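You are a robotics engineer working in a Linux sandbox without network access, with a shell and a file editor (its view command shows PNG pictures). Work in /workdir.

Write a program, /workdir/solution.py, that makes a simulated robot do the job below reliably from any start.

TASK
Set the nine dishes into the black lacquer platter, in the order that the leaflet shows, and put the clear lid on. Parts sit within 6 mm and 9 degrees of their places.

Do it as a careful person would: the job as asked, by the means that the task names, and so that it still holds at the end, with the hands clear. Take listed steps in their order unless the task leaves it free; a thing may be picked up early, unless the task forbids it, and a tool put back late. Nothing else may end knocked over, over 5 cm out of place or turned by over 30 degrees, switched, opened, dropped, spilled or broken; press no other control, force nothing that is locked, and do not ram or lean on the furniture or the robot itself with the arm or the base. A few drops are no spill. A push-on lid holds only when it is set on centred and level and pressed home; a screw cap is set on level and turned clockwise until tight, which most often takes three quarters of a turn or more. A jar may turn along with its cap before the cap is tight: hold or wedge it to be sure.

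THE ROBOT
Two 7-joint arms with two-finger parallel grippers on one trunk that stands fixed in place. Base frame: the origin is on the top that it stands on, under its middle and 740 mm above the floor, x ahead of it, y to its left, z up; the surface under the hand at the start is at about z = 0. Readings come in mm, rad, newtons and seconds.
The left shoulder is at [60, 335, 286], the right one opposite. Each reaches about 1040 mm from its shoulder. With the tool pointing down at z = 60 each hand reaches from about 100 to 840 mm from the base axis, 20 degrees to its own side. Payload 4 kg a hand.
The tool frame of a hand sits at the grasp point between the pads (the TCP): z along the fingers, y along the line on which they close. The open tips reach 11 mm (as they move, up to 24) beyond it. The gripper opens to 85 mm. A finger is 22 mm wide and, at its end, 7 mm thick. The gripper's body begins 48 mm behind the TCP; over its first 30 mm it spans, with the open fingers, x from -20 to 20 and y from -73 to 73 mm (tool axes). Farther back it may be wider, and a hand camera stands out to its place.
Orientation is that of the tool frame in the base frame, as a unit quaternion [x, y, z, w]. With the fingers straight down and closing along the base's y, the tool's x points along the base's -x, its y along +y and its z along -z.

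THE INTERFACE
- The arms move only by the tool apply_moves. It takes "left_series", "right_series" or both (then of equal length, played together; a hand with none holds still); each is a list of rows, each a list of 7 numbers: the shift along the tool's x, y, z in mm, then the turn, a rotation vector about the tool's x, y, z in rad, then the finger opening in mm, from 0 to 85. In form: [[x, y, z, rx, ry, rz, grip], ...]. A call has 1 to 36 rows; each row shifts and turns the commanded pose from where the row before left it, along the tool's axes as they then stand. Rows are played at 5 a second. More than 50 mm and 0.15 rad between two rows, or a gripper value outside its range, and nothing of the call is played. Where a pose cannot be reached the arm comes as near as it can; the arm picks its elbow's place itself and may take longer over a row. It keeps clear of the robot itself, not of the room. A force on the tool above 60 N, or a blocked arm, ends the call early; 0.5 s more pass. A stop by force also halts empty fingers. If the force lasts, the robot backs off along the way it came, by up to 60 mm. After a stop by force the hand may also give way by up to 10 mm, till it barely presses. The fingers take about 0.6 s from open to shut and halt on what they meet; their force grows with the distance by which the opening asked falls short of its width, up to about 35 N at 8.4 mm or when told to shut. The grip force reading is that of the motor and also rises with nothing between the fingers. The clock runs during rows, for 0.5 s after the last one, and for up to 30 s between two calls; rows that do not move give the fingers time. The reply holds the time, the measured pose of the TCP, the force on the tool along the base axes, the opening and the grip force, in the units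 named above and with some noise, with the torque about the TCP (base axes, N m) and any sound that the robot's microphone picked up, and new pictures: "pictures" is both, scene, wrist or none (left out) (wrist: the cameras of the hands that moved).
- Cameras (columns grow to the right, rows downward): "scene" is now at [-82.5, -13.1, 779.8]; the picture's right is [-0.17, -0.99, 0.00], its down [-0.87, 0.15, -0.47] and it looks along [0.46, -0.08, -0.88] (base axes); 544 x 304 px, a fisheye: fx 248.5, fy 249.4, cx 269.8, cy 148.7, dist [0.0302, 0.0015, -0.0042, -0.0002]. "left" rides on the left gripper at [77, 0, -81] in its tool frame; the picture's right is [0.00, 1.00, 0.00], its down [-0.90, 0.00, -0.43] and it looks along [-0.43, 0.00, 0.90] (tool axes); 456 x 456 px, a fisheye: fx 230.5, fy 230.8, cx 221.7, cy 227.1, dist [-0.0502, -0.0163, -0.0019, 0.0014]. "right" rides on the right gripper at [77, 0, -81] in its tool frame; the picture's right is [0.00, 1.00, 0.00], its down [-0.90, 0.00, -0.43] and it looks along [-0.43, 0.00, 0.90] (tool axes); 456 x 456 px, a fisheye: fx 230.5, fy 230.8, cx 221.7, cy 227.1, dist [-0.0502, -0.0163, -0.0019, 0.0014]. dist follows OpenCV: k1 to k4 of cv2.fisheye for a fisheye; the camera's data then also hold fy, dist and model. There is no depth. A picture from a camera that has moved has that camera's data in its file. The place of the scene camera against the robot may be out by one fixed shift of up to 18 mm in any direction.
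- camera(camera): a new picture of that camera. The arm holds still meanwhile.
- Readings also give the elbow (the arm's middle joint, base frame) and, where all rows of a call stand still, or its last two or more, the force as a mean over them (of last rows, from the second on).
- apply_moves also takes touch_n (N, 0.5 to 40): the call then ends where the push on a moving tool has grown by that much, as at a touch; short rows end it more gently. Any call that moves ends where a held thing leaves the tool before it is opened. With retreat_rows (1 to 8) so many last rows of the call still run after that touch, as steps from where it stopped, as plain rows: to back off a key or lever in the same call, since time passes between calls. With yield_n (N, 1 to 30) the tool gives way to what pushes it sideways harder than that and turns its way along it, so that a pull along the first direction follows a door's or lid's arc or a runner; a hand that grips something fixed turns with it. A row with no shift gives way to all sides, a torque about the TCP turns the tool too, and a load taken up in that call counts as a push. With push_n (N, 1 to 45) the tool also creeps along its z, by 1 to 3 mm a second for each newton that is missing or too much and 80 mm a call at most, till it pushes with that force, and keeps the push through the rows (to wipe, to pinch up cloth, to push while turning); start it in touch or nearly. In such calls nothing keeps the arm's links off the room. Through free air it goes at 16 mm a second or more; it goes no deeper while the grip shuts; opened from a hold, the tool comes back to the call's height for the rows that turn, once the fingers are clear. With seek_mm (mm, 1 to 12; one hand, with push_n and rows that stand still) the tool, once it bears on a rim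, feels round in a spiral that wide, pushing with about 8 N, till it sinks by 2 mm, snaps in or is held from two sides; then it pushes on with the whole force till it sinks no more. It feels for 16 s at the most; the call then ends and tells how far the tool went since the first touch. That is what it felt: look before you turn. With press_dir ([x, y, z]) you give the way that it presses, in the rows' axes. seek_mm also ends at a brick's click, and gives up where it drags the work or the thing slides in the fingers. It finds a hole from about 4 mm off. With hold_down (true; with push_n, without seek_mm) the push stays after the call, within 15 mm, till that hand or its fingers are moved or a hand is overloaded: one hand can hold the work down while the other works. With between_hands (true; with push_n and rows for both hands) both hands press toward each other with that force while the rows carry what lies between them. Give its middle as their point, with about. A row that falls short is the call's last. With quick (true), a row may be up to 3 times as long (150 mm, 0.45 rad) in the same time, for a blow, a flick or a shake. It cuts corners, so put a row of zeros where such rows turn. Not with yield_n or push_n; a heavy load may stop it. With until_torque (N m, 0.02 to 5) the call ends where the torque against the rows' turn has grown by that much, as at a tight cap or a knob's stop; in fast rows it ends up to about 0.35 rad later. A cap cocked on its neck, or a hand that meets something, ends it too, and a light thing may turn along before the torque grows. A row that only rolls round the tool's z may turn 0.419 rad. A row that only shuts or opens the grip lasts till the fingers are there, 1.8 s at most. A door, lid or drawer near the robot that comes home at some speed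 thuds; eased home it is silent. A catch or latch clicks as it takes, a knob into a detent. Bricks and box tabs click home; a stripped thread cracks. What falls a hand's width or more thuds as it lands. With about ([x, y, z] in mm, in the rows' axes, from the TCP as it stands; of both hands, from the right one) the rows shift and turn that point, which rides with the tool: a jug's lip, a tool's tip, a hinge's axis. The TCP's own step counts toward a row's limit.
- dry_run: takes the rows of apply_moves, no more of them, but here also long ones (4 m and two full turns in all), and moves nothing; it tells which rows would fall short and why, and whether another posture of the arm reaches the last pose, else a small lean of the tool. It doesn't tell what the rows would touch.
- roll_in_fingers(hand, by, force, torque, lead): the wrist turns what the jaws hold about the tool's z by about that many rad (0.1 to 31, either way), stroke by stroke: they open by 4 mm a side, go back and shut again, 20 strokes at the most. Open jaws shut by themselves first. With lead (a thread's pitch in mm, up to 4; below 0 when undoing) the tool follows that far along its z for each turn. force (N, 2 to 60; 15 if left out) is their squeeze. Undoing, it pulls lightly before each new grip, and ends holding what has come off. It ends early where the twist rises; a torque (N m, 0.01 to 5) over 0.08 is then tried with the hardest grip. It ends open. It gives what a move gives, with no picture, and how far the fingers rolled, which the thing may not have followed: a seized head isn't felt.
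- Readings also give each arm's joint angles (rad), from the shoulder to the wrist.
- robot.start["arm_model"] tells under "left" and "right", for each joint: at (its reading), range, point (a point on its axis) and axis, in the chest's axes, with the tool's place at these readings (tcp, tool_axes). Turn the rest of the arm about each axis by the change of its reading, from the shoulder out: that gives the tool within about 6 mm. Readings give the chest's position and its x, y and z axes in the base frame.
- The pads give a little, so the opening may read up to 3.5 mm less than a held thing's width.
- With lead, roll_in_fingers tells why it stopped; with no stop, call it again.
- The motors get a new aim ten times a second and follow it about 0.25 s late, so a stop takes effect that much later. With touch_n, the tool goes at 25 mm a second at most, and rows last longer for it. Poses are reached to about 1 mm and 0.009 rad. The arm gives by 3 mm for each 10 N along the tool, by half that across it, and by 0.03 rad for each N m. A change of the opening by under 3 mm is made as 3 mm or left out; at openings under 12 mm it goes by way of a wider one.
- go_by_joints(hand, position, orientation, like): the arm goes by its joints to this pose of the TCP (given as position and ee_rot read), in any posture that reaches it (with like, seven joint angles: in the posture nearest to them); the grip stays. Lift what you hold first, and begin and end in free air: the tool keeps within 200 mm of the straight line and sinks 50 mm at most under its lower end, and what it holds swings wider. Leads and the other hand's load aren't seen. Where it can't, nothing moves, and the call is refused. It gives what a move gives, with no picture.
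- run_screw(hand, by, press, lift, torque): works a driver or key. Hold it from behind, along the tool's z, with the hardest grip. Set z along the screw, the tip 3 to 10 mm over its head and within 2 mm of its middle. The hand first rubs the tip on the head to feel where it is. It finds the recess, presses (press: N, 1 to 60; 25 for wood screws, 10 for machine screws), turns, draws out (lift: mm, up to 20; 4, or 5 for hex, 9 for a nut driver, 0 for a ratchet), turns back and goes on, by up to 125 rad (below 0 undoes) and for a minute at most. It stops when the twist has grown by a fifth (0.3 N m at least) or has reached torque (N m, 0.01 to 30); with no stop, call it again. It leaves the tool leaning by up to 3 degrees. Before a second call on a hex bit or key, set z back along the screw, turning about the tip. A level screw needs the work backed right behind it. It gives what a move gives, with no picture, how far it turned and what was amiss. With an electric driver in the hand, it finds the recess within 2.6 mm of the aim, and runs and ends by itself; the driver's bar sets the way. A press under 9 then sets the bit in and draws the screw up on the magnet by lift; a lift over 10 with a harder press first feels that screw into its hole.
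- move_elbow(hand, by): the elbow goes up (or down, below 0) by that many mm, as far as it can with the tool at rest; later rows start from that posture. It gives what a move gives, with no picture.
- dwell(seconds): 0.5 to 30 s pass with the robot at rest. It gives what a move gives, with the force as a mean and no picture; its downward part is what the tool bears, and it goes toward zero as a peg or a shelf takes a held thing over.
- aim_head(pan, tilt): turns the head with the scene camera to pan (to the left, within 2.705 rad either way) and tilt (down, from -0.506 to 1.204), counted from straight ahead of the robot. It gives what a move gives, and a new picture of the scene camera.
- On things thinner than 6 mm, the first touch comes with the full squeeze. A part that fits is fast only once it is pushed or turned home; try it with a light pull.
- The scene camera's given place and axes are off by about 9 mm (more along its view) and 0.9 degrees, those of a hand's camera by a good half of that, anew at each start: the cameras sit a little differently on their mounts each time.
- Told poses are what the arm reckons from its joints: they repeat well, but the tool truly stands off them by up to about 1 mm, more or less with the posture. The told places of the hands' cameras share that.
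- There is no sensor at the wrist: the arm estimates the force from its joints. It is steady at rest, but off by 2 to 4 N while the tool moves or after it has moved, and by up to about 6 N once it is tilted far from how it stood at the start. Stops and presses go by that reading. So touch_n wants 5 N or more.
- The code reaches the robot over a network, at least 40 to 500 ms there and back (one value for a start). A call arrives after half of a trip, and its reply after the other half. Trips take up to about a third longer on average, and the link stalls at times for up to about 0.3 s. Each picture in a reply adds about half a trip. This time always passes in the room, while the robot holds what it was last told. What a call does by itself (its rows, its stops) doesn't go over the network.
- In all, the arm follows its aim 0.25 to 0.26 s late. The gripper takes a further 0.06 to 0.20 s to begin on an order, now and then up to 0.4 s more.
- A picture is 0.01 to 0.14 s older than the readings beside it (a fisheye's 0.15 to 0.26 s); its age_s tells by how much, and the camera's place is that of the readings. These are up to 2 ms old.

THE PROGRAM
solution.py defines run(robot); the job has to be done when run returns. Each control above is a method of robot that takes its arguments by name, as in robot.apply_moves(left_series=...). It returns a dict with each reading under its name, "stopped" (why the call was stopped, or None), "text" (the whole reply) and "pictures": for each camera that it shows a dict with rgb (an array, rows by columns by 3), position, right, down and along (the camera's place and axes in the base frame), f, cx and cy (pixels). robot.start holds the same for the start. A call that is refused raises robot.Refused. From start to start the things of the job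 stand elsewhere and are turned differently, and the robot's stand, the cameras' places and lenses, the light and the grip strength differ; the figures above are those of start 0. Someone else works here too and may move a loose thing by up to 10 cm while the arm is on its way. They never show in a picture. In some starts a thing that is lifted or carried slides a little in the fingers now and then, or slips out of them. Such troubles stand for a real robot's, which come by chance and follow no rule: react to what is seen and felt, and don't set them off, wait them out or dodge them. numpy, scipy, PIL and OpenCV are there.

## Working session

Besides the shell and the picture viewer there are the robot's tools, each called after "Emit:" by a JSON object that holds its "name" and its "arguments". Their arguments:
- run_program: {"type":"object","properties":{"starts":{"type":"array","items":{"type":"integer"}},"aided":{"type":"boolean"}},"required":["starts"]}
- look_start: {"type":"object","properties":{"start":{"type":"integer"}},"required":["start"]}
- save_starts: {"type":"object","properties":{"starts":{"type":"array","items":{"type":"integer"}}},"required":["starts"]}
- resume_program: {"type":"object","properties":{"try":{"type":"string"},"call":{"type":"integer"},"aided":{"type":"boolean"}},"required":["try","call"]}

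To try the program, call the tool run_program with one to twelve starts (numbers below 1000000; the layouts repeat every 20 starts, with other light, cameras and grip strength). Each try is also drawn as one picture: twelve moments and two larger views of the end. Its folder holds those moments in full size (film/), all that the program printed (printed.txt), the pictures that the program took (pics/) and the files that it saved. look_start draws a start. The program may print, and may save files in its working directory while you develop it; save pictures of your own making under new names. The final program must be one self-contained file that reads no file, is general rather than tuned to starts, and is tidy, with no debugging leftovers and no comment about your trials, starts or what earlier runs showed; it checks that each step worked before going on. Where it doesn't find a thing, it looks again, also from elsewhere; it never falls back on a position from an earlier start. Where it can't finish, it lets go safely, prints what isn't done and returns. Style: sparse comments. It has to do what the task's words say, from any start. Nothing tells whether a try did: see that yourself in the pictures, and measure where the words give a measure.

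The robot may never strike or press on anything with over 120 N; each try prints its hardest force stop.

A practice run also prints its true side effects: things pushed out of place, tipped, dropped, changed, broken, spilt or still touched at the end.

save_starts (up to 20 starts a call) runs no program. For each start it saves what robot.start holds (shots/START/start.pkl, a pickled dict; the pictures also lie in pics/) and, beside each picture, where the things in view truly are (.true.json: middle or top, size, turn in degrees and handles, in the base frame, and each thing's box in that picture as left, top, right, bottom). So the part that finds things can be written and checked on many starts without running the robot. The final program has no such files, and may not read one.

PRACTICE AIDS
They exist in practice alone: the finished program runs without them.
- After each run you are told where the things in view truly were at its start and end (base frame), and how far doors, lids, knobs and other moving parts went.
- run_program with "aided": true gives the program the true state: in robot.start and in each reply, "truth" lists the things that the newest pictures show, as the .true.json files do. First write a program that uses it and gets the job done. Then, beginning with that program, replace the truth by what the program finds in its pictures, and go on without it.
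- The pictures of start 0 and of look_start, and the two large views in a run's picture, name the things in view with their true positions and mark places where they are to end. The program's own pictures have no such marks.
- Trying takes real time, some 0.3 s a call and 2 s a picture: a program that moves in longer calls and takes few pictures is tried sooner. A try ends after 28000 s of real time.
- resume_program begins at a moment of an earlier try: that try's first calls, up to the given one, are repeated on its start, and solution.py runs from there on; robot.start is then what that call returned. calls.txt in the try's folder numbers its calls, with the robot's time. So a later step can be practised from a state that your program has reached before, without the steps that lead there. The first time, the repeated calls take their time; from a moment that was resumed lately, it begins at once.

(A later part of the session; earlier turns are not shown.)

View /workdir/runs/002_start1/pics/000_scene.png

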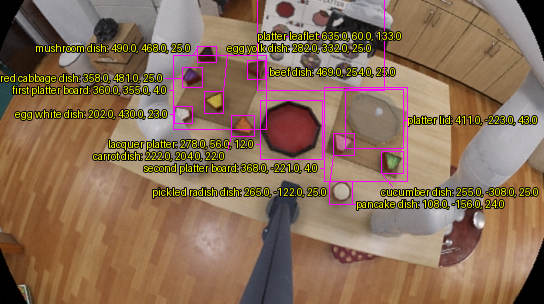

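```bash
cd /workdir; mkdir -p v; python3 -c "
import json,glob
import numpy as np
for s in range(20):
    T={}
    for c in ['scene','left','right']:
        for t in json.load(open(f'shots/{s}/pics/000_{c}.true.json'))['things']:
            T[t['name']]=t
    print('---',s,len(T))
    for n,t in sorted(T.items()):
        print('  ',n.ljust(22),t['centre'],t['size'],t['yaw'],t['tilt'],t['foot_top_z'],{k:v for k,v in t.items() if k not in ('name','centre','size','yaw','tilt','foot_top_z','box')} or '')
"
python3 -c "
import cv2,numpy as np
for s in [0]:
  for c in ['scene','left','right']:
    im=cv2.imread(f'shots/{s}/pics/000_{c}.png')
    cv2.imwrite(f'v/s{s}_{c}.png',cv2.resize(im,None,fx=2.5,fy=2.5,interpolation=cv2.INTER_CUBIC))
print(cv2.__version__)
import scipy; print(scipy.__version__, np.__version__)
"
```

```text
--- 0 14
   beef dish              [505.0, 243.0, 25.0] [70.0, 56.0, 34.0] 60.0 0 [8.0, 42.0] 
   carrot dish            [394.0, 279.0, 25.0] [70.0, 56.0, 34.0] 161.0 0 [8.0, 42.0] 
   cucumber dish          [278.0, -472.0, 25.0] [70.0, 56.0, 34.0] -174.0 0 [8.0, 42.0] 
   egg white dish         [56.0, 219.0, 17.0] [70.0, 56.0, 34.0] -86.0 0 [0.0, 34.0] 
   egg yolk dish          [146.0, 156.0, 17.0] [70.0, 56.0, 34.0] 18.0 0 [0.0, 34.0] 
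   first platter board    [360.0, 255.0, 4.0] [270.0, 285.0, 8.0] -90.0 0 [0.0, 8.0] 
   lacquer platter        [317.0, -90.0, 12.0] [198.0, 198.0, 24.0] 2.0 0 [0.0, 24.0] 
   mushroom dish          [324.0, 401.0, 23.0] [70.0, 56.0, 34.0] -174.0 14 [-1.0, 47.0] 
   pancake dish           [239.0, -369.0, 32.0] [58.0, 58.0, 48.0] -89.0 0 [8.0, 56.0] 
   pickled radish dish    [238.0, -276.0, 25.0] [70.0, 56.0, 34.0] -89.0 0 [8.0, 42.0] 
   platter leaflet        [635.0, -40.0, 133.0] [420.0, 193.0, 265.0] -90.0 0 [0.0, 265.0] 
   platter lid            [462.0, -432.0, 41.0] [197.0, 197.0, 69.0] -172.0 4 [-2.0, 84.0] 
   red cabbage dish       [451.0, 376.0, 25.0] [70.0, 56.0, 34.0] 176.0 0 [8.0, 42.0] 
   second platter board   [347.0, -368.0, 4.0] [270.0, 285.0, 8.0] -89.0 0 [0.0, 8.0] 
--- 1 14
   beef dish              [469.0, 254.0, 25.0] [70.0, 56.0, 34.0] -174.0 0 [8.0, 42.0] 
   carrot dish            [222.0, 204.0, 22.0] [70.0, 56.0, 34.0] -13.0 11 [-1.0, 46.0] 
   cucumber dish          [255.0, -308.0, 25.0] [70.0, 56.0, 34.0] -93.0 0 [8.0, 42.0] 
   egg white dish         [202.0, 430.0, 23.0] [70.0, 56.0, 34.0] 26.0 9 [-1.0, 46.0] 
   egg yolk dish          [282.0, 332.0, 25.0] [70.0, 56.0, 34.0] -45.0 0 [8.0, 42.0] 
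   first platter board    [360.0, 355.0, 4.0] [270.0, 285.0, 8.0] -90.0 0 [0.0, 8.0] 
   lacquer platter        [278.0, 56.0, 12.0] [198.0, 198.0, 24.0] 89.0 0 [0.0, 24.0] 
   mushroom dish          [490.0, 468.0, 25.0] [70.0, 56.0, 34.0] 105.0 0 [8.0, 42.0] 
   pancake dish           [108.0, -156.0, 24.0] [58.0, 58.0, 48.0] -128.0 0 [0.0, 48.0] 
   pickled radish dish    [265.0, -122.0, 25.0] [70.0, 56.0, 34.0] -93.0 0 [8.0, 42.0] 
   platter leaflet        [635.0, 60.0, 133.0] [420.0, 193.0, 265.0] -90.0 0 [0.0, 265.0] 
   platter lid            [411.0, -223.0, 43.0] [197.0, 197.0, 69.0] -93.0 0 [8.0, 77.0] 
   red cabbage dish       [358.0, 481.0, 25.0] [70.0, 56.0, 34.0] -113.0 0 [8.0, 42.0] 
   second platter board   [368.0, -221.0, 4.0] [270.0, 285.0, 8.0] -93.0 0 [0.0, 8.0] 
--- 2 14
   beef dish              [446.0, 173.0, 25.0] [70.0, 56.0, 34.0] 179.0 0 [8.0, 42.0] 
   carrot dish            [335.0, 266.0, 25.0] [70.0, 56.0, 34.0] -69.0 0 [8.0, 42.0] 
   cucumber dish          [250.0, -443.0, 25.0] [70.0, 56.0, 34.0] -106.0 0 [8.0, 42.0] 
   egg white dish         [209.0, 317.0, 25.0] [70.0, 56.0, 34.0] 9.0 0 [8.0, 42.0] 
   egg yolk dish          [238.0, 147.0, 25.0] [70.0, 56.0, 34.0] 32.0 0 [8.0, 42.0] 
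   first platter board    [344.0, 268.0, 4.0] [270.0, 285.0, 8.0] -83.0 0 [0.0, 8.0] 
   lacquer platter        [262.0, -46.0, 12.0] [198.0, 198.0, 24.0] -21.0 0 [0.0, 24.0] 
   mushroom dish          [458.0, 266.0, 25.0] [70.0, 56.0, 34.0] -98.0 0 [8.0, 42.0] 
   pancake dish           [242.0, -344.0, 32.0] [58.0, 58.0, 48.0] -92.0 0 [8.0, 56.0] 
   pickled radish dish    [181.0, -218.0, 17.0] [70.0, 56.0, 34.0] 1.0 0 [0.0, 34.0] 
   platter leaflet        [633.0, -10.0, 133.0] [420.0, 193.0, 265.0] -90.0 0 [0.0, 265.0] 
   platter lid            [408.0, -339.0, 43.0] [197.0, 197.0, 69.0] 84.0 0 [8.0, 77.0] 
   red cabbage dish       [334.0, 392.0, 25.0] [70.0, 56.0, 34.0] 35.0 0 [8.0, 42.0] 
   second platter board   [350.0, -347.0, 4.0] [270.0, 285.0, 8.0] -92.0 0 [0.0, 8.0] 
--- 3 14
   beef dish              [444.0, 294.0, 25.0] [70.0, 56.0, 34.0] -89.0 0 [8.0, 42.0] 
   carrot dish            [352.0, 253.0, 25.0] [70.0, 56.0, 34.0] -146.0 0 [8.0, 42.0] 
   cucumber dish          [233.0, -351.0, 25.0] [70.0, 56.0, 34.0] -93.0 0 [8.0, 42.0] 
   egg white dish         [229.0, 502.0, 23.0] [70.0, 56.0, 34.0] -74.0 9 [0.0, 46.0] 
   egg yolk dish          [180.0, 330.0, 21.0] [70.0, 56.0, 34.0] -81.0 9 [-1.0, 43.0] 
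   first platter board    [348.0, 352.0, 4.0] [270.0, 285.0, 8.0] -89.0 0 [0.0, 8.0] 
   lacquer platter        [307.0, 49.0, 12.0] [198.0, 198.0, 24.0] 79.0 0 [0.0, 24.0] 
   mushroom dish          [458.0, 390.0, 25.0] [70.0, 56.0, 34.0] -69.0 0 [8.0, 42.0] 
   pancake dish           [238.0, -258.0, 32.0] [58.0, 58.0, 48.0] -93.0 0 [8.0, 56.0] 
   pickled radish dish    [256.0, -139.0, 25.0] [70.0, 56.0, 34.0] -16.0 0 [8.0, 42.0] 
   platter leaflet        [618.0, 59.0, 133.0] [420.0, 193.0, 265.0] -88.0 0 [0.0, 265.0] 
   platter lid            [410.0, -275.0, 43.0] [197.0, 197.0, 69.0] 178.0 0 [8.0, 77.0] 
   red cabbage dish       [368.0, 443.0, 25.0] [70.0, 56.0, 34.0] -69.0 0 [8.0, 42.0] 
   second platter board   [345.0, -263.0, 4.0] [270.0, 285.0, 8.0] -93.0 0 [0.0, 8.0] 
--- 4 14
   beef dish              [457.0, 235.0, 25.0] [70.0, 56.0, 34.0] -18.0 0 [8.0, 42.0] 
   carrot dish            [331.0, 226.0, 25.0] [70.0, 56.0, 34.0] -93.0 0 [8.0, 42.0] 
   cucumber dish          [195.0, -390.0, 23.0] [70.0, 56.0, 34.0] -169.0 11 [-1.0, 47.0] 
   egg white dish         [213.0, 374.0, 25.0] [70.0, 56.0, 34.0] 144.0 0 [8.0, 42.0] 
   egg yolk dish          [221.0, 241.0, 25.0] [70.0, 56.0, 34.0] -15.0 0 [8.0, 42.0] 
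   first platter board    [352.0, 338.0, 4.0] [270.0, 285.0, 8.0] -89.0 0 [0.0, 8.0] 
   lacquer platter        [274.0, 45.0, 12.0] [198.0, 198.0, 24.0] 174.0 0 [0.0, 24.0] 
   mushroom dish          [461.0, 445.0, 25.0] [70.0, 56.0, 34.0] -143.0 0 [8.0, 42.0] 
   pancake dish           [239.0, -248.0, 32.0] [58.0, 58.0, 48.0] -98.0 0 [8.0, 56.0] 
   pickled radish dish    [261.0, -172.0, 25.0] [70.0, 56.0, 34.0] 165.0 0 [8.0, 42.0] 
   platter leaflet        [635.0, 88.0, 133.0] [420.0, 193.0, 265.0] -90.0 0 [0.0, 265.0] 
   platter lid            [436.0, -360.0, 41.0] [197.0, 197.0, 69.0] -129.0 3 [-1.0, 82.0] 
   red cabbage dish       [352.0, 362.0, 25.0] [70.0, 56.0, 34.0] 130.0 0 [8.0, 42.0] 
   second platter board   [346.0, -264.0, 4.0] [270.0, 285.0, 8.0] -98.0 0 [0.0, 8.0] 
--- 5 14
   beef dish              [482.0, 119.0, 25.0] [70.0, 56.0, 34.0] -171.0 0 [8.0, 42.0] 
   carrot dish            [333.0, 112.0, 25.0] [70.0, 56.0, 34.0] -112.0 0 [8.0, 42.0] 
   cucumber dish          [241.0, -539.0, 25.0] [70.0, 56.0, 34.0] -27.0 0 [8.0, 42.0] 
   egg white dish         [159.0, 189.0, 17.0] [70.0, 56.0, 34.0] 143.0 0 [0.0, 34.0] 
   egg yolk dish          [116.0, 34.0, 17.0] [70.0, 56.0, 34.0] -135.0 0 [0.0, 34.0] 
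   first platter board    [370.0, 159.0, 4.0] [270.0, 285.0, 8.0] -89.0 0 [0.0, 8.0] 
   lacquer platter        [328.0, -119.0, 12.0] [198.0, 198.0, 24.0] -93.0 0 [0.0, 24.0] 
   mushroom dish          [461.0, 239.0, 25.0] [70.0, 56.0, 34.0] -75.0 0 [8.0, 42.0] 
   pancake dish           [263.0, -455.0, 32.0] [58.0, 58.0, 48.0] -93.0 0 [8.0, 56.0] 
   pickled radish dish    [233.0, -323.0, 25.0] [70.0, 56.0, 34.0] -112.0 0 [8.0, 42.0] 
   platter leaflet        [636.0, -135.0, 133.0] [420.0, 193.0, 265.0] -91.0 0 [0.0, 265.0] 
   platter lid            [465.0, -549.0, 41.0] [197.0, 197.0, 69.0] 8.0 4 [-2.0, 84.0] 
   red cabbage dish       [334.0, 304.0, 23.0] [70.0, 56.0, 34.0] 115.0 18 [-7.0, 52.0] 
   second platter board   [371.0, -460.0, 4.0] [270.0, 285.0, 8.0] -93.0 0 [0.0, 8.0] 
--- 6 14
   beef dish              [469.0, 20.0, 25.0] [70.0, 56.0, 34.0] 47.0 0 [8.0, 42.0] 
   carrot dish            [392.0, -71.0, 25.0] [70.0, 56.0, 34.0] 178.0 0 [8.0, 42.0] 
   cucumber dish          [238.0, -655.0, 25.0] [70.0, 56.0, 34.0] 176.0 0 [8.0, 42.0] 
   egg white dish         [266.0, -57.0, 25.0] [70.0, 56.0, 34.0] -90.0 0 [8.0, 42.0] 
   egg yolk dish          [124.0, -13.0, 17.0] [70.0, 56.0, 34.0] -19.0 0 [0.0, 34.0] 
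   first platter board    [360.0, 55.0, 4.0] [270.0, 285.0, 8.0] -90.0 0 [0.0, 8.0] 
   lacquer platter        [330.0, -242.0, 12.0] [198.0, 198.0, 24.0] -88.0 0 [0.0, 24.0] 
   mushroom dish          [410.0, 201.0, 22.0] [70.0, 56.0, 34.0] -120.0 16 [-6.0, 51.0] 
   pancake dish           [144.0, -454.0, 24.0] [58.0, 58.0, 48.0] 133.0 0 [0.0, 48.0] 
   pickled radish dish    [257.0, -466.0, 25.0] [70.0, 56.0, 34.0] -10.0 0 [8.0, 42.0] 
   platter leaflet        [635.0, -240.0, 133.0] [420.0, 193.0, 265.0] -90.0 0 [0.0, 265.0] 
   platter lid            [422.0, -502.0, 43.0] [197.0, 197.0, 69.0] -90.0 0 [8.0, 77.0] 
   red cabbage dish       [371.0, 72.0, 25.0] [70.0, 56.0, 34.0] -59.0 0 [8.0, 42.0] 
   second platter board   [360.0, -535.0, 4.0] [270.0, 285.0, 8.0] -90.0 0 [0.0, 8.0] 
--- 7 14
   beef dish              [459.0, 167.0, 25.0] [70.0, 56.0, 34.0] 41.0 0 [8.0, 42.0] 
   carrot dish            [362.0, 213.0, 25.0] [70.0, 56.0, 34.0] -87.0 0 [8.0, 42.0] 
   cucumber dish          [232.0, -421.0, 25.0] [70.0, 56.0, 34.0] -101.0 0 [8.0, 42.0] 
   egg white dish         [114.0, 232.0, 17.0] [70.0, 56.0, 34.0] 0.0 0 [0.0, 34.0] 
   egg yolk dish          [195.0, 334.0, 21.0] [70.0, 56.0, 34.0] -14.0 14 [-6.0, 48.0] 
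   first platter board    [359.0, 273.0, 4.0] [270.0, 285.0, 8.0] -87.0 0 [0.0, 8.0] 
   lacquer platter        [282.0, -51.0, 12.0] [198.0, 198.0, 24.0] -176.0 0 [0.0, 24.0] 
   mushroom dish          [439.0, 357.0, 25.0] [70.0, 56.0, 34.0] -54.0 0 [8.0, 42.0] 
   pancake dish           [250.0, -330.0, 32.0] [58.0, 58.0, 48.0] -101.0 0 [8.0, 56.0] 
   pickled radish dish    [230.0, -215.0, 24.0] [70.0, 56.0, 34.0] 68.0 13 [-1.0, 48.0] 
   platter leaflet        [635.0, -40.0, 133.0] [420.0, 193.0, 265.0] -90.0 0 [0.0, 265.0] 
   platter lid            [398.0, -360.0, 43.0] [197.0, 197.0, 69.0] -101.0 0 [8.0, 77.0] 
   red cabbage dish       [355.0, 333.0, 25.0] [70.0, 56.0, 34.0] -87.0 0 [8.0, 42.0] 
   second platter board   [356.0, -351.0, 4.0] [270.0, 285.0, 8.0] -101.0 0 [0.0, 8.0] 
--- 8 14
   beef dish              [510.0, 277.0, 23.0] [70.0, 56.0, 34.0] 103.0 12 [-2.0, 47.0] 
   carrot dish            [343.0, 266.0, 25.0] [70.0, 56.0, 34.0] -174.0 0 [8.0, 42.0] 
   cucumber dish          [236.0, -438.0, 17.0] [70.0, 56.0, 34.0] -114.0 0 [0.0, 34.0] 
   egg white dish         [188.0, 419.0, 17.0] [70.0, 56.0, 34.0] 10.0 0 [0.0, 34.0] 
   egg yolk dish          [124.0, 224.0, 17.0] [70.0, 56.0, 34.0] 29.0 0 [0.0, 34.0] 
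   first platter board    [355.0, 300.0, 4.0] [270.0, 285.0, 8.0] -91.0 0 [0.0, 8.0] 
   lacquer platter        [293.0, 26.0, 12.0] [198.0, 198.0, 24.0] -15.0 0 [0.0, 24.0] 
   mushroom dish          [472.0, 383.0, 25.0] [70.0, 56.0, 34.0] 172.0 0 [8.0, 42.0] 
   pancake dish           [255.0, -289.0, 32.0] [58.0, 58.0, 48.0] 76.0 0 [8.0, 56.0] 
   pickled radish dish    [148.0, -178.0, 17.0] [70.0, 56.0, 34.0] 1.0 0 [0.0, 34.0] 
   platter leaflet        [635.0, 10.0, 133.0] [420.0, 193.0, 265.0] -90.0 0 [0.0, 265.0] 
   platter lid            [418.0, -282.0, 43.0] [197.0, 197.0, 69.0] -91.0 0 [8.0, 77.0] 
   red cabbage dish       [356.0, 360.0, 25.0] [70.0, 56.0, 34.0] -91.0 0 [8.0, 42.0] 
   second platter board   [375.0, -281.0, 4.0] [270.0, 285.0, 8.0] -91.0 0 [0.0, 8.0] 
--- 9 14
   beef dish              [464.0, 249.0, 25.0] [70.0, 56.0, 34.0] 119.0 0 [8.0, 42.0] 
   carrot dish            [347.0, 386.0, 25.0] [70.0, 56.0, 34.0] 179.0 0 [8.0, 42.0] 
   cucumber dish          [225.0, -394.0, 21.0] [70.0, 56.0, 34.0] -40.0 13 [-5.0, 48.0] 
   egg white dish         [265.0, 475.0, 25.0] [70.0, 56.0, 34.0] -164.0 0 [8.0, 42.0] 
   egg yolk dish          [284.0, 279.0, 25.0] [70.0, 56.0, 34.0] -73.0 0 [8.0, 42.0] 
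   first platter board    [357.0, 363.0, 4.0] [270.0, 285.0, 8.0] -90.0 0 [0.0, 8.0] 
   lacquer platter        [261.0, 74.0, 12.0] [198.0, 198.0, 24.0] 81.0 0 [0.0, 24.0] 
   mushroom dish          [505.0, 495.0, 25.0] [70.0, 56.0, 34.0] -146.0 11 [-1.0, 50.0] 
   pancake dish           [112.0, -130.0, 24.0] [58.0, 58.0, 48.0] -72.0 0 [0.0, 48.0] 
   pickled radish dish    [246.0, -125.0, 25.0] [70.0, 56.0, 34.0] -149.0 0 [8.0, 42.0] 
   platter leaflet        [628.0, 79.0, 133.0] [420.0, 193.0, 265.0] -89.0 0 [0.0, 265.0] 
   platter lid            [436.0, -320.0, 41.0] [197.0, 197.0, 69.0] -14.0 4 [-2.0, 85.0] 
   red cabbage dish       [451.0, 379.0, 25.0] [70.0, 56.0, 34.0] -92.0 0 [8.0, 42.0] 
   second platter board   [358.0, -232.0, 4.0] [270.0, 285.0, 8.0] -90.0 0 [0.0, 8.0] 
--- 10 14
   beef dish              [472.0, 230.0, 25.0] [70.0, 56.0, 34.0] -172.0 0 [8.0, 42.0] 
   carrot dish            [371.0, 152.0, 25.0] [70.0, 56.0, 34.0] -127.0 0 [8.0, 42.0] 
   cucumber dish          [228.0, -585.0, 17.0] [70.0, 56.0, 34.0] -104.0 0 [0.0, 34.0] 
   egg white dish         [159.0, 143.0, 17.0] [70.0, 56.0, 34.0] 90.0 0 [0.0, 34.0] 
   egg yolk dish          [67.0, 223.0, 17.0] [70.0, 56.0, 34.0] 14.0 0 [0.0, 34.0] 
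   first platter board    [374.0, 260.0, 4.0] [270.0, 285.0, 8.0] -91.0 0 [0.0, 8.0] 
   lacquer platter        [365.0, -38.0, 12.0] [198.0, 198.0, 24.0] 100.0 0 [0.0, 24.0] 
   mushroom dish          [504.0, 325.0, 25.0] [70.0, 56.0, 34.0] -114.0 0 [8.0, 42.0] 
   pancake dish           [261.0, -351.0, 32.0] [58.0, 58.0, 48.0] -92.0 0 [8.0, 56.0] 
   pickled radish dish    [243.0, -266.0, 25.0] [70.0, 56.0, 34.0] 30.0 0 [8.0, 42.0] 
   platter leaflet        [635.0, -40.0, 133.0] [420.0, 193.0, 265.0] -90.0 0 [0.0, 265.0] 
   platter lid            [468.0, -418.0, 42.0] [197.0, 197.0, 69.0] 85.0 4 [-2.0, 85.0] 
   red cabbage dish       [361.0, 372.0, 25.0] [70.0, 56.0, 34.0] 76.0 0 [8.0, 42.0] 
   second platter board   [369.0, -354.0, 4.0] [270.0, 285.0, 8.0] -92.0 0 [0.0, 8.0] 
--- 11 14
   beef dish              [470.0, 90.0, 25.0] [70.0, 56.0, 34.0] -134.0 0 [8.0, 42.0] 
   carrot dish            [364.0, 52.0, 25.0] [70.0, 56.0, 34.0] 167.0 0 [8.0, 42.0] 
   cucumber dish          [273.0, -552.0, 25.0] [70.0, 56.0, 34.0] 87.0 0 [8.0, 42.0] 
   egg white dish         [120.0, 73.0, 17.0] [70.0, 56.0, 34.0] 11.0 0 [0.0, 34.0] 
   egg yolk dish          [114.0, 222.0, 17.0] [70.0, 56.0, 34.0] -158.0 0 [0.0, 34.0] 
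   first platter board    [360.0, 155.0, 4.0] [270.0, 285.0, 8.0] -90.0 0 [0.0, 8.0] 
   lacquer platter        [308.0, -159.0, 12.0] [198.0, 198.0, 24.0] -177.0 0 [0.0, 24.0] 
   mushroom dish          [484.0, 277.0, 25.0] [70.0, 56.0, 34.0] 113.0 0 [8.0, 42.0] 
   pancake dish           [255.0, -435.0, 32.0] [58.0, 58.0, 48.0] 35.0 0 [8.0, 56.0] 
   pickled radish dish    [215.0, -324.0, 25.0] [70.0, 56.0, 34.0] -61.0 13 [-1.0, 52.0] 
   platter leaflet        [635.0, -140.0, 133.0] [420.0, 193.0, 265.0] -90.0 0 [0.0, 265.0] 
   platter lid            [416.0, -474.0, 43.0] [197.0, 197.0, 69.0] -173.0 0 [8.0, 77.0] 
   red cabbage dish       [388.0, 307.0, 22.0] [70.0, 56.0, 34.0] 161.0 11 [-2.0, 46.0] 
   second platter board   [346.0, -449.0, 4.0] [270.0, 285.0, 8.0] -85.0 0 [0.0, 8.0] 
--- 12 14
   beef dish              [478.0, 187.0, 25.0] [70.0, 56.0, 34.0] 54.0 0 [8.0, 42.0] 
   carrot dish            [385.0, 240.0, 25.0] [70.0, 56.0, 34.0] -83.0 0 [8.0, 42.0] 
   cucumber dish          [246.0, -459.0, 25.0] [70.0, 56.0, 34.0] 29.0 0 [8.0, 42.0] 
   egg white dish         [228.0, 350.0, 24.0] [70.0, 56.0, 34.0] 88.0 16 [-1.0, 48.0] 
   egg yolk dish          [235.0, 203.0, 25.0] [70.0, 56.0, 34.0] -111.0 0 [8.0, 42.0] 
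   first platter board    [374.0, 267.0, 4.0] [270.0, 285.0, 8.0] -93.0 0 [0.0, 8.0] 
   lacquer platter        [285.0, -16.0, 12.0] [198.0, 198.0, 24.0] 76.0 0 [0.0, 24.0] 
   mushroom dish          [489.0, 376.0, 25.0] [70.0, 56.0, 34.0] 154.0 0 [8.0, 42.0] 
   pancake dish           [258.0, -334.0, 32.0] [58.0, 58.0, 48.0] -90.0 0 [8.0, 56.0] 
   pickled radish dish    [246.0, -243.0, 25.0] [70.0, 56.0, 34.0] -101.0 0 [8.0, 42.0] 
   platter leaflet        [635.0, -40.0, 133.0] [420.0, 193.0, 265.0] -90.0 0 [0.0, 265.0] 
   platter lid            [409.0, -333.0, 43.0] [197.0, 197.0, 69.0] -90.0 0 [8.0, 77.0] 
   red cabbage dish       [366.0, 386.0, 25.0] [70.0, 56.0, 34.0] 108.0 0 [8.0, 42.0] 
   second platter board   [366.0, -333.0, 4.0] [270.0, 285.0, 8.0] -90.0 0 [0.0, 8.0] 
--- 13 14
   beef dish              [488.0, 212.0, 25.0] [70.0, 56.0, 34.0] 106.0 0 [8.0, 42.0] 
   carrot dish            [325.0, 454.0, 22.0] [70.0, 56.0, 34.0] -164.0 12 [-2.0, 47.0] 
   cucumber dish          [264.0, -345.0, 25.0] [70.0, 56.0, 34.0] -91.0 0 [8.0, 42.0] 
   egg white dish         [253.0, 331.0, 25.0] [70.0, 56.0, 34.0] 147.0 0 [8.0, 42.0] 
   egg yolk dish          [278.0, 174.0, 25.0] [70.0, 56.0, 34.0] -96.0 0 [8.0, 42.0] 
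   first platter board    [360.0, 305.0, 4.0] [270.0, 285.0, 8.0] -90.0 0 [0.0, 8.0] 
   lacquer platter        [332.0, 2.0, 12.0] [198.0, 198.0, 24.0] -88.0 0 [0.0, 24.0] 
   mushroom dish          [361.0, 158.0, 23.0] [70.0, 56.0, 34.0] 100.0 10 [-1.0, 47.0] 
   pancake dish           [266.0, -252.0, 32.0] [58.0, 58.0, 48.0] -91.0 0 [8.0, 56.0] 
   pickled radish dish    [187.0, -193.0, 17.0] [70.0, 56.0, 34.0] 95.0 0 [0.0, 34.0] 
   platter leaflet        [638.0, 8.0, 133.0] [420.0, 193.0, 265.0] -90.0 0 [0.0, 265.0] 
   platter lid            [417.0, -255.0, 43.0] [197.0, 197.0, 69.0] -91.0 0 [8.0, 77.0] 
   red cabbage dish       [493.0, 324.0, 25.0] [70.0, 56.0, 34.0] -126.0 0 [8.0, 42.0] 
   second platter board   [374.0, -254.0, 4.0] [270.0, 285.0, 8.0] -91.0 0 [0.0, 8.0] 
--- 14 14
   beef dish              [465.0, 484.0, 25.0] [70.0, 56.0, 34.0] -41.0 0 [8.0, 42.0] 
   carrot dish            [360.0, 495.0, 25.0] [70.0, 56.0, 34.0] -90.0 0 [8.0, 42.0] 
   cucumber dish          [184.0, -191.0, 17.0] [70.0, 56.0, 34.0] -57.0 0 [0.0, 34.0] 
   egg white dish         [82.0, 537.0, 17.0] [70.0, 56.0, 34.0] -124.0 0 [0.0, 34.0] 
   egg yolk dish          [267.0, 528.0, 25.0] [70.0, 56.0, 34.0] -168.0 0 [8.0, 42.0] 
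   first platter board    [360.0, 555.0, 4.0] [270.0, 285.0, 8.0] -90.0 0 [0.0, 8.0] 
   lacquer platter        [391.0, 283.0, 12.0] [198.0, 198.0, 24.0] -14.0 0 [0.0, 24.0] 
   mushroom dish          [480.0, 617.0, 25.0] [70.0, 56.0, 34.0] 31.0 0 [8.0, 42.0] 
   pancake dish           [288.0, -158.0, 32.0] [58.0, 58.0, 48.0] -81.0 0 [8.0, 56.0] 
   pickled radish dish    [156.0, 92.0, 17.0] [70.0, 56.0, 34.0] 83.0 0 [0.0, 34.0] 
   platter leaflet        [635.0, 266.0, 133.0] [420.0, 193.0, 265.0] -91.0 0 [0.0, 265.0] 
   platter lid            [476.0, -166.0, 43.0] [197.0, 197.0, 69.0] 6.0 0 [8.0, 77.0] 
   red cabbage dish       [357.0, 693.0, 25.0] [70.0, 56.0, 34.0] -162.0 0 [8.0, 42.0] 
   second platter board   [395.0, -141.0, 4.0] [270.0, 285.0, 8.0] -81.0 0 [0.0, 8.0] 
--- 15 14
   beef dish              [485.0, 265.0, 25.0] [70.0, 56.0, 34.0] 92.0 0 [8.0, 42.0] 
   carrot dish            [383.0, 280.0, 25.0] [70.0, 56.0, 34.0] 92.0 0 [8.0, 42.0] 
   cucumber dish          [228.0, -395.0, 21.0] [70.0, 56.0, 34.0] 30.0 9 [-2.0, 45.0] 
   egg white dish         [216.0, 493.0, 25.0] [70.0, 56.0, 34.0] -146.0 0 [8.0, 42.0] 
   egg yolk dish          [254.0, 221.0, 25.0] [70.0, 56.0, 34.0] -20.0 0 [8.0, 42.0] 
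   first platter board    [360.0, 355.0, 4.0] [270.0, 285.0, 8.0] -90.0 0 [0.0, 8.0] 
   lacquer platter        [349.0, 26.0, 12.0] [198.0, 198.0, 24.0] 174.0 0 [0.0, 24.0] 
   mushroom dish          [484.0, 432.0, 25.0] [70.0, 56.0, 34.0] -58.0 0 [8.0, 42.0] 
   pancake dish           [245.0, -277.0, 32.0] [58.0, 58.0, 48.0] 139.0 0 [8.0, 56.0] 
   pickled radish dish    [122.0, -136.0, 17.0] [70.0, 56.0, 34.0] -3.0 0 [0.0, 34.0] 
   platter leaflet        [636.0, 64.0, 133.0] [420.0, 193.0, 265.0] -90.0 0 [0.0, 265.0] 
   platter lid            [428.0, -295.0, 43.0] [197.0, 197.0, 69.0] -19.0 0 [8.0, 77.0] 
   red cabbage dish       [328.0, 398.0, 25.0] [70.0, 56.0, 34.0] 121.0 0 [8.0, 42.0] 
   second platter board   [360.0, -235.0, 4.0] [270.0, 285.0, 8.0] -90.0 0 [0.0, 8.0] 
--- 16 14
   beef dish              [482.0, 130.0, 25.0] [70.0, 56.0, 34.0] 82.0 0 [8.0, 42.0] 
   carrot dish            [364.0, 133.0, 25.0] [70.0, 56.0, 34.0] 86.0 0 [8.0, 42.0] 
   cucumber dish          [241.0, -479.0, 25.0] [70.0, 56.0, 34.0] -25.0 0 [8.0, 42.0] 
   egg white dish         [234.0, 407.0, 23.0] [70.0, 56.0, 34.0] -156.0 12 [-2.0, 48.0] 
   egg yolk dish          [230.0, 249.0, 25.0] [70.0, 56.0, 34.0] 177.0 0 [8.0, 42.0] 
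   first platter board    [364.0, 262.0, 4.0] [270.0, 285.0, 8.0] -89.0 0 [0.0, 8.0] 
   lacquer platter        [257.0, -59.0, 12.0] [198.0, 198.0, 24.0] -76.0 0 [0.0, 24.0] 
   mushroom dish          [484.0, 343.0, 25.0] [70.0, 56.0, 34.0] -4.0 0 [8.0, 42.0] 
   pancake dish           [248.0, -364.0, 32.0] [58.0, 58.0, 48.0] -94.0 0 [8.0, 56.0] 
   pickled radish dish    [255.0, -271.0, 25.0] [70.0, 56.0, 34.0] -94.0 0 [8.0, 42.0] 
   platter leaflet        [635.0, -67.0, 133.0] [420.0, 193.0, 265.0] -90.0 0 [0.0, 265.0] 
   platter lid            [435.0, -464.0, 41.0] [197.0, 197.0, 69.0] -155.0 4 [-1.0, 83.0] 
   red cabbage dish       [372.0, 274.0, 25.0] [70.0, 56.0, 34.0] 39.0 0 [8.0, 42.0] 
   second platter board   [356.0, -372.0, 4.0] [270.0, 285.0, 8.0] -94.0 0 [0.0, 8.0] 
--- 17 14
   beef dish              [469.0, 474.0, 25.0] [70.0, 56.0, 34.0] -132.0 0 [8.0, 42.0] 
   carrot dish            [360.0, 495.0, 25.0] [70.0, 56.0, 34.0] -90.0 0 [8.0, 42.0] 
   cucumber dish          [150.0, -186.0, 17.0] [70.0, 56.0, 34.0] 70.0 0 [0.0, 34.0] 
   egg white dish         [85.0, 542.0, 17.0] [70.0, 56.0, 34.0] 20.0 0 [0.0, 34.0] 
   egg yolk dish          [258.0, 459.0, 25.0] [70.0, 56.0, 34.0] -109.0 0 [8.0, 42.0] 
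   first platter board    [360.0, 555.0, 4.0] [270.0, 285.0, 8.0] -90.0 0 [0.0, 8.0] 
   lacquer platter        [287.0, 260.0, 12.0] [198.0, 198.0, 24.0] 39.0 0 [0.0, 24.0] 
   mushroom dish          [513.0, 606.0, 23.0] [70.0, 56.0, 34.0] 106.0 13 [-2.0, 48.0] 
   pancake dish           [116.0, 53.0, 24.0] [58.0, 58.0, 48.0] -9.0 0 [0.0, 48.0] 
   pickled radish dish    [257.0, 41.0, 25.0] [70.0, 56.0, 34.0] -90.0 0 [8.0, 42.0] 
   platter leaflet        [628.0, 254.0, 133.0] [420.0, 193.0, 265.0] -89.0 0 [0.0, 265.0] 
   platter lid            [407.0, -52.0, 43.0] [197.0, 197.0, 69.0] -90.0 0 [8.0, 77.0] 
   red cabbage dish       [327.0, 668.0, 25.0] [70.0, 56.0, 34.0] 21.0 0 [8.0, 42.0] 
   second platter board   [364.0, -52.0, 4.0] [270.0, 285.0, 8.0] -90.0 0 [0.0, 8.0] 
--- 18 14
   beef dish              [511.0, 311.0, 24.0] [70.0, 56.0, 34.0] -129.0 10 [-1.0, 48.0] 
   carrot dish            [354.0, 194.0, 25.0] [70.0, 56.0, 34.0] -84.0 0 [8.0, 42.0] 
   cucumber dish          [137.0, -196.0, 17.0] [70.0, 56.0, 34.0] 116.0 0 [0.0, 34.0] 
   egg white dish         [45.0, 199.0, 17.0] [70.0, 56.0, 34.0] -118.0 0 [0.0, 34.0] 
   egg yolk dish          [277.0, 405.0, 25.0] [70.0, 56.0, 34.0] -59.0 0 [8.0, 42.0] 
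   first platter board    [360.0, 305.0, 4.0] [270.0, 285.0, 8.0] -90.0 0 [0.0, 8.0] 
   lacquer platter        [262.0, -1.0, 12.0] [198.0, 198.0, 24.0] -153.0 0 [0.0, 24.0] 
   mushroom dish          [460.0, 439.0, 25.0] [70.0, 56.0, 34.0] 122.0 0 [8.0, 42.0] 
   pancake dish           [235.0, -384.0, 32.0] [58.0, 58.0, 48.0] -20.0 0 [8.0, 56.0] 
   pickled radish dish    [252.0, -192.0, 25.0] [70.0, 56.0, 34.0] -90.0 0 [8.0, 42.0] 
   platter leaflet        [625.0, 4.0, 133.0] [420.0, 193.0, 265.0] -92.0 0 [0.0, 265.0] 
   platter lid            [442.0, -368.0, 41.0] [197.0, 197.0, 69.0] 52.0 4 [-1.0, 84.0] 
   red cabbage dish       [464.0, 164.0, 24.0] [70.0, 56.0, 34.0] 179.0 17 [-1.0, 49.0] 
   second platter board   [360.0, -285.0, 4.0] [270.0, 285.0, 8.0] -90.0 0 [0.0, 8.0] 
--- 19 14
   beef dish              [407.0, 457.0, 25.0] [70.0, 56.0, 34.0] 162.0 0 [8.0, 42.0] 
   carrot dish            [299.0, 515.0, 25.0] [70.0, 56.0, 34.0] -51.0 0 [8.0, 42.0] 
   cucumber dish          [265.0, -136.0, 25.0] [70.0, 56.0, 34.0] -87.0 0 [8.0, 42.0] 
   egg white dish         [224.0, 696.0, 24.0] [70.0, 56.0, 34.0] 99.0 16 [-3.0, 51.0] 
   egg yolk dish          [144.0, 567.0, 17.0] [70.0, 56.0, 34.0] -22.0 0 [0.0, 34.0] 
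   first platter board    [360.0, 555.0, 4.0] [270.0, 285.0, 8.0] -90.0 0 [0.0, 8.0] 
   lacquer platter        [381.0, 263.0, 12.0] [198.0, 198.0, 24.0] -108.0 0 [0.0, 24.0] 
   mushroom dish          [442.0, 643.0, 25.0] [70.0, 56.0, 34.0] -116.0 0 [8.0, 42.0] 
   pancake dish           [116.0, 93.0, 24.0] [58.0, 58.0, 48.0] 155.0 0 [0.0, 48.0] 
   pickled radish dish    [255.0, -22.0, 25.0] [70.0, 56.0, 34.0] 6.0 0 [8.0, 42.0] 
   platter leaflet        [632.0, 249.0, 133.0] [420.0, 193.0, 265.0] -90.0 0 [0.0, 265.0] 
   platter lid            [412.0, -88.0, 43.0] [197.0, 197.0, 69.0] -88.0 0 [8.0, 77.0] 
   red cabbage dish       [327.0, 702.0, 23.0] [70.0, 56.0, 34.0] -155.0 13 [-3.0, 48.0] 
   second platter board   [368.0, -37.0, 4.0] [270.0, 285.0, 8.0] -87.0 0 [0.0, 8.0] 
4.12.0
1.16.1 2.3.5
```

View /workdir/v/s0_scene.png

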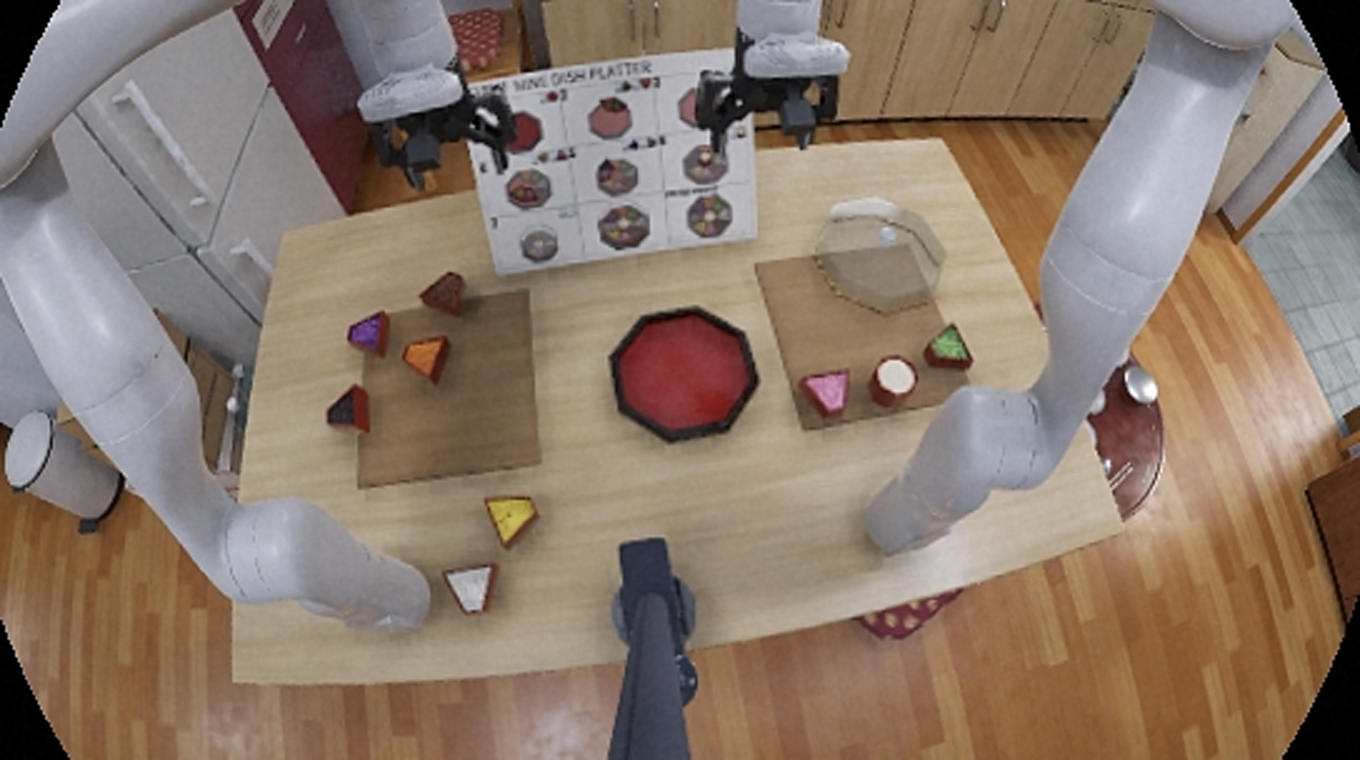

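View /workdir/v/s0_right.png

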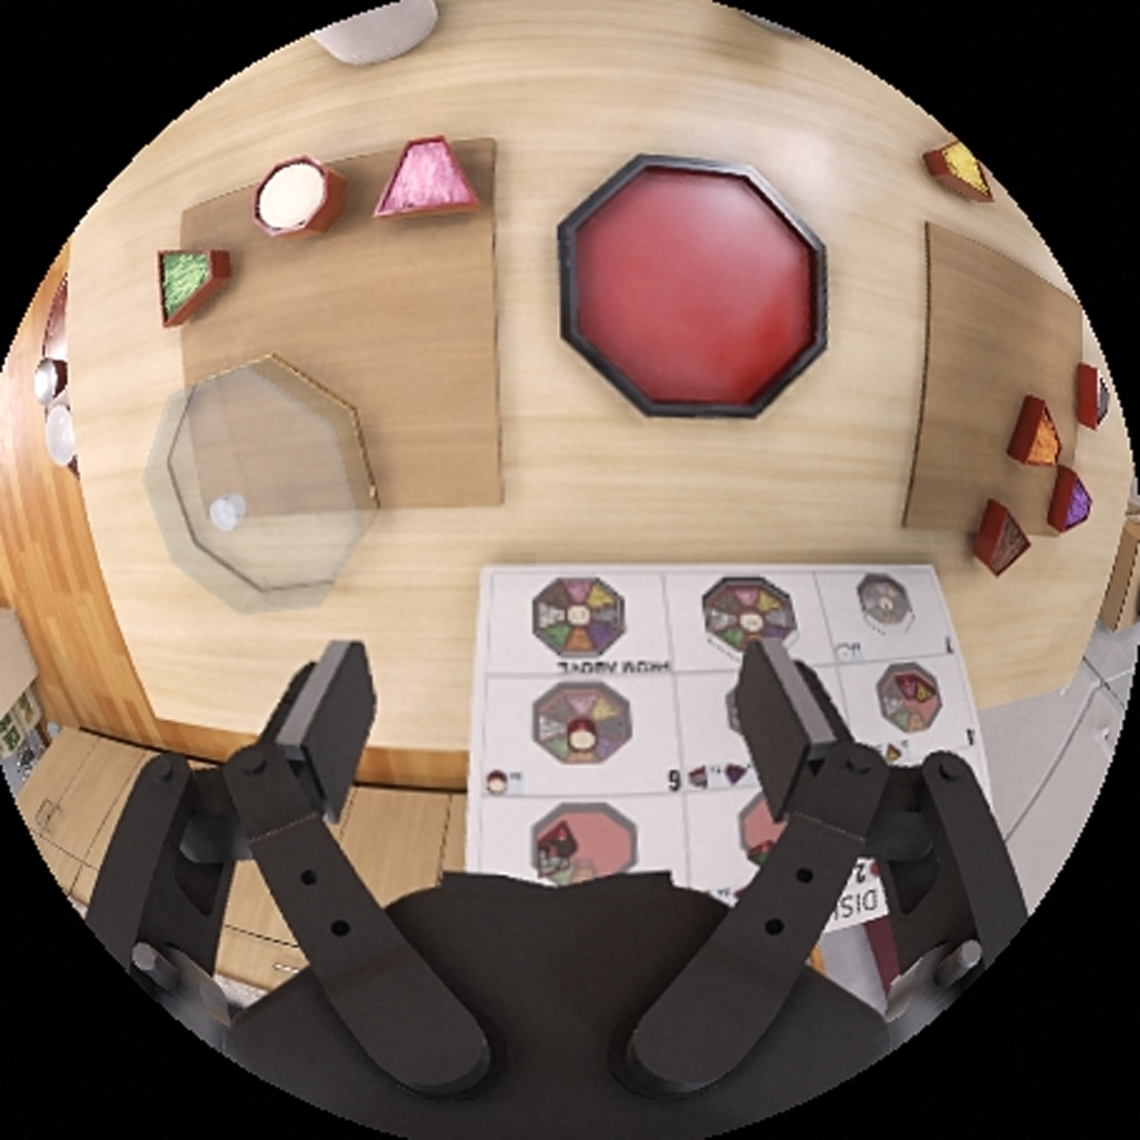

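```bash
cd /workdir; cat > util.py <<'E'
import numpy as np, cv2, json, pickle
def load(s):
    d=pickle.load(open(f'/workdir/shots/{s}/start.pkl','rb'))
    T={}
    for c in ['scene','left','right']:
        for t in json.load(open(f'/workdir/shots/{s}/pics/000_{c}.true.json'))['things']:
            T[t['name']]=t
    return d,T
def loadpic(path):
    p=json.load(open(path.replace('.png','.json')))
    for k in ('position','right','down','along','dist'): p[k]=np.array(p[k],float)
    p['rgb']=cv2.imread(path)[:,:,::-1].copy()
    return p
def project(p,X):
    X=np.asarray(X,float)-p['position']
    x=X@p['right'];y=X@p['down'];z=X@p['along']
    r=np.hypot(x,y)+1e-9;t=np.arctan2(r,z);k=p['dist'];t2=t*t
    td=t*(1+t2*(k[0]+t2*(k[1]+t2*(k[2]+t2*k[3]))))
    return np.stack([p['cx']+p['f']*td*x/r,p['cy']+p['fy']*td*y/r],-1)
def rays(p,uv):
    uv=np.asarray(uv,float)
    x=(uv[...,0]-p['cx'])/p['f'];y=(uv[...,1]-p['cy'])/p['fy']
    td=np.hypot(x,y)+1e-12;t=td.copy();k=p['dist']
    for _ in range(8):
        t2=t*t
        t=t-(t*(1+t2*(k[0]+t2*(k[1]+t2*(k[2]+t2*k[3]))))-td)/(1+t2*(3*k[0]+t2*(5*k[1]+t2*(7*k[2]+9*t2*k[3]))))
    s=np.sin(t)/td
    return (s*x)[...,None]*p['right']+(s*y)[...,None]*p['down']+np.cos(t)[...,None]*p['along']
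def plane(p,O,U,V,w,h,interp=cv2.INTER_CUBIC):
    u,v=np.meshgrid(np.arange(w)-w/2+.5,np.arange(h)-h/2+.5)
    X=np.array(O,float)+u[...,None]*np.array(U,float)+v[...,None]*np.array(V,float)
    uv=project(p,X).astype(np.float32)
    return cv2.remap(p['rgb'],uv[...,0],uv[...,1],interp)
def save(n,im): cv2.imwrite(n,np.ascontiguousarray(im[:,:,::-1]) if im.ndim==3 else im)
def grid(ims,n):
    ims=list(ims)
    while len(ims)%n: ims.append(np.zeros_like(ims[0]))
    return np.vstack([np.hstack(ims[i:i+n]) for i in range(0,len(ims),n)])
E
python3 -c "
from util import *
ims=[];sc=[]
for s in range(20):
    d,T=load(s); L=T['platter leaflet']
    c=np.array(L['centre']); a=np.arctan2(265,193)
    ims.append(plane(d['pictures']['scene'],c,[0,-1.25,0],np.array([-np.cos(a),0,-np.sin(a)])*1.25,380,300))
    sc.append(d['pictures']['scene']['rgb'])
save('v/leaf.png',grid(ims,5))
save('v/sc0.png',grid(sc[:12],3))
save('v/sc1.png',grid(sc[12:],3))
"
```

```text
(no output)
```

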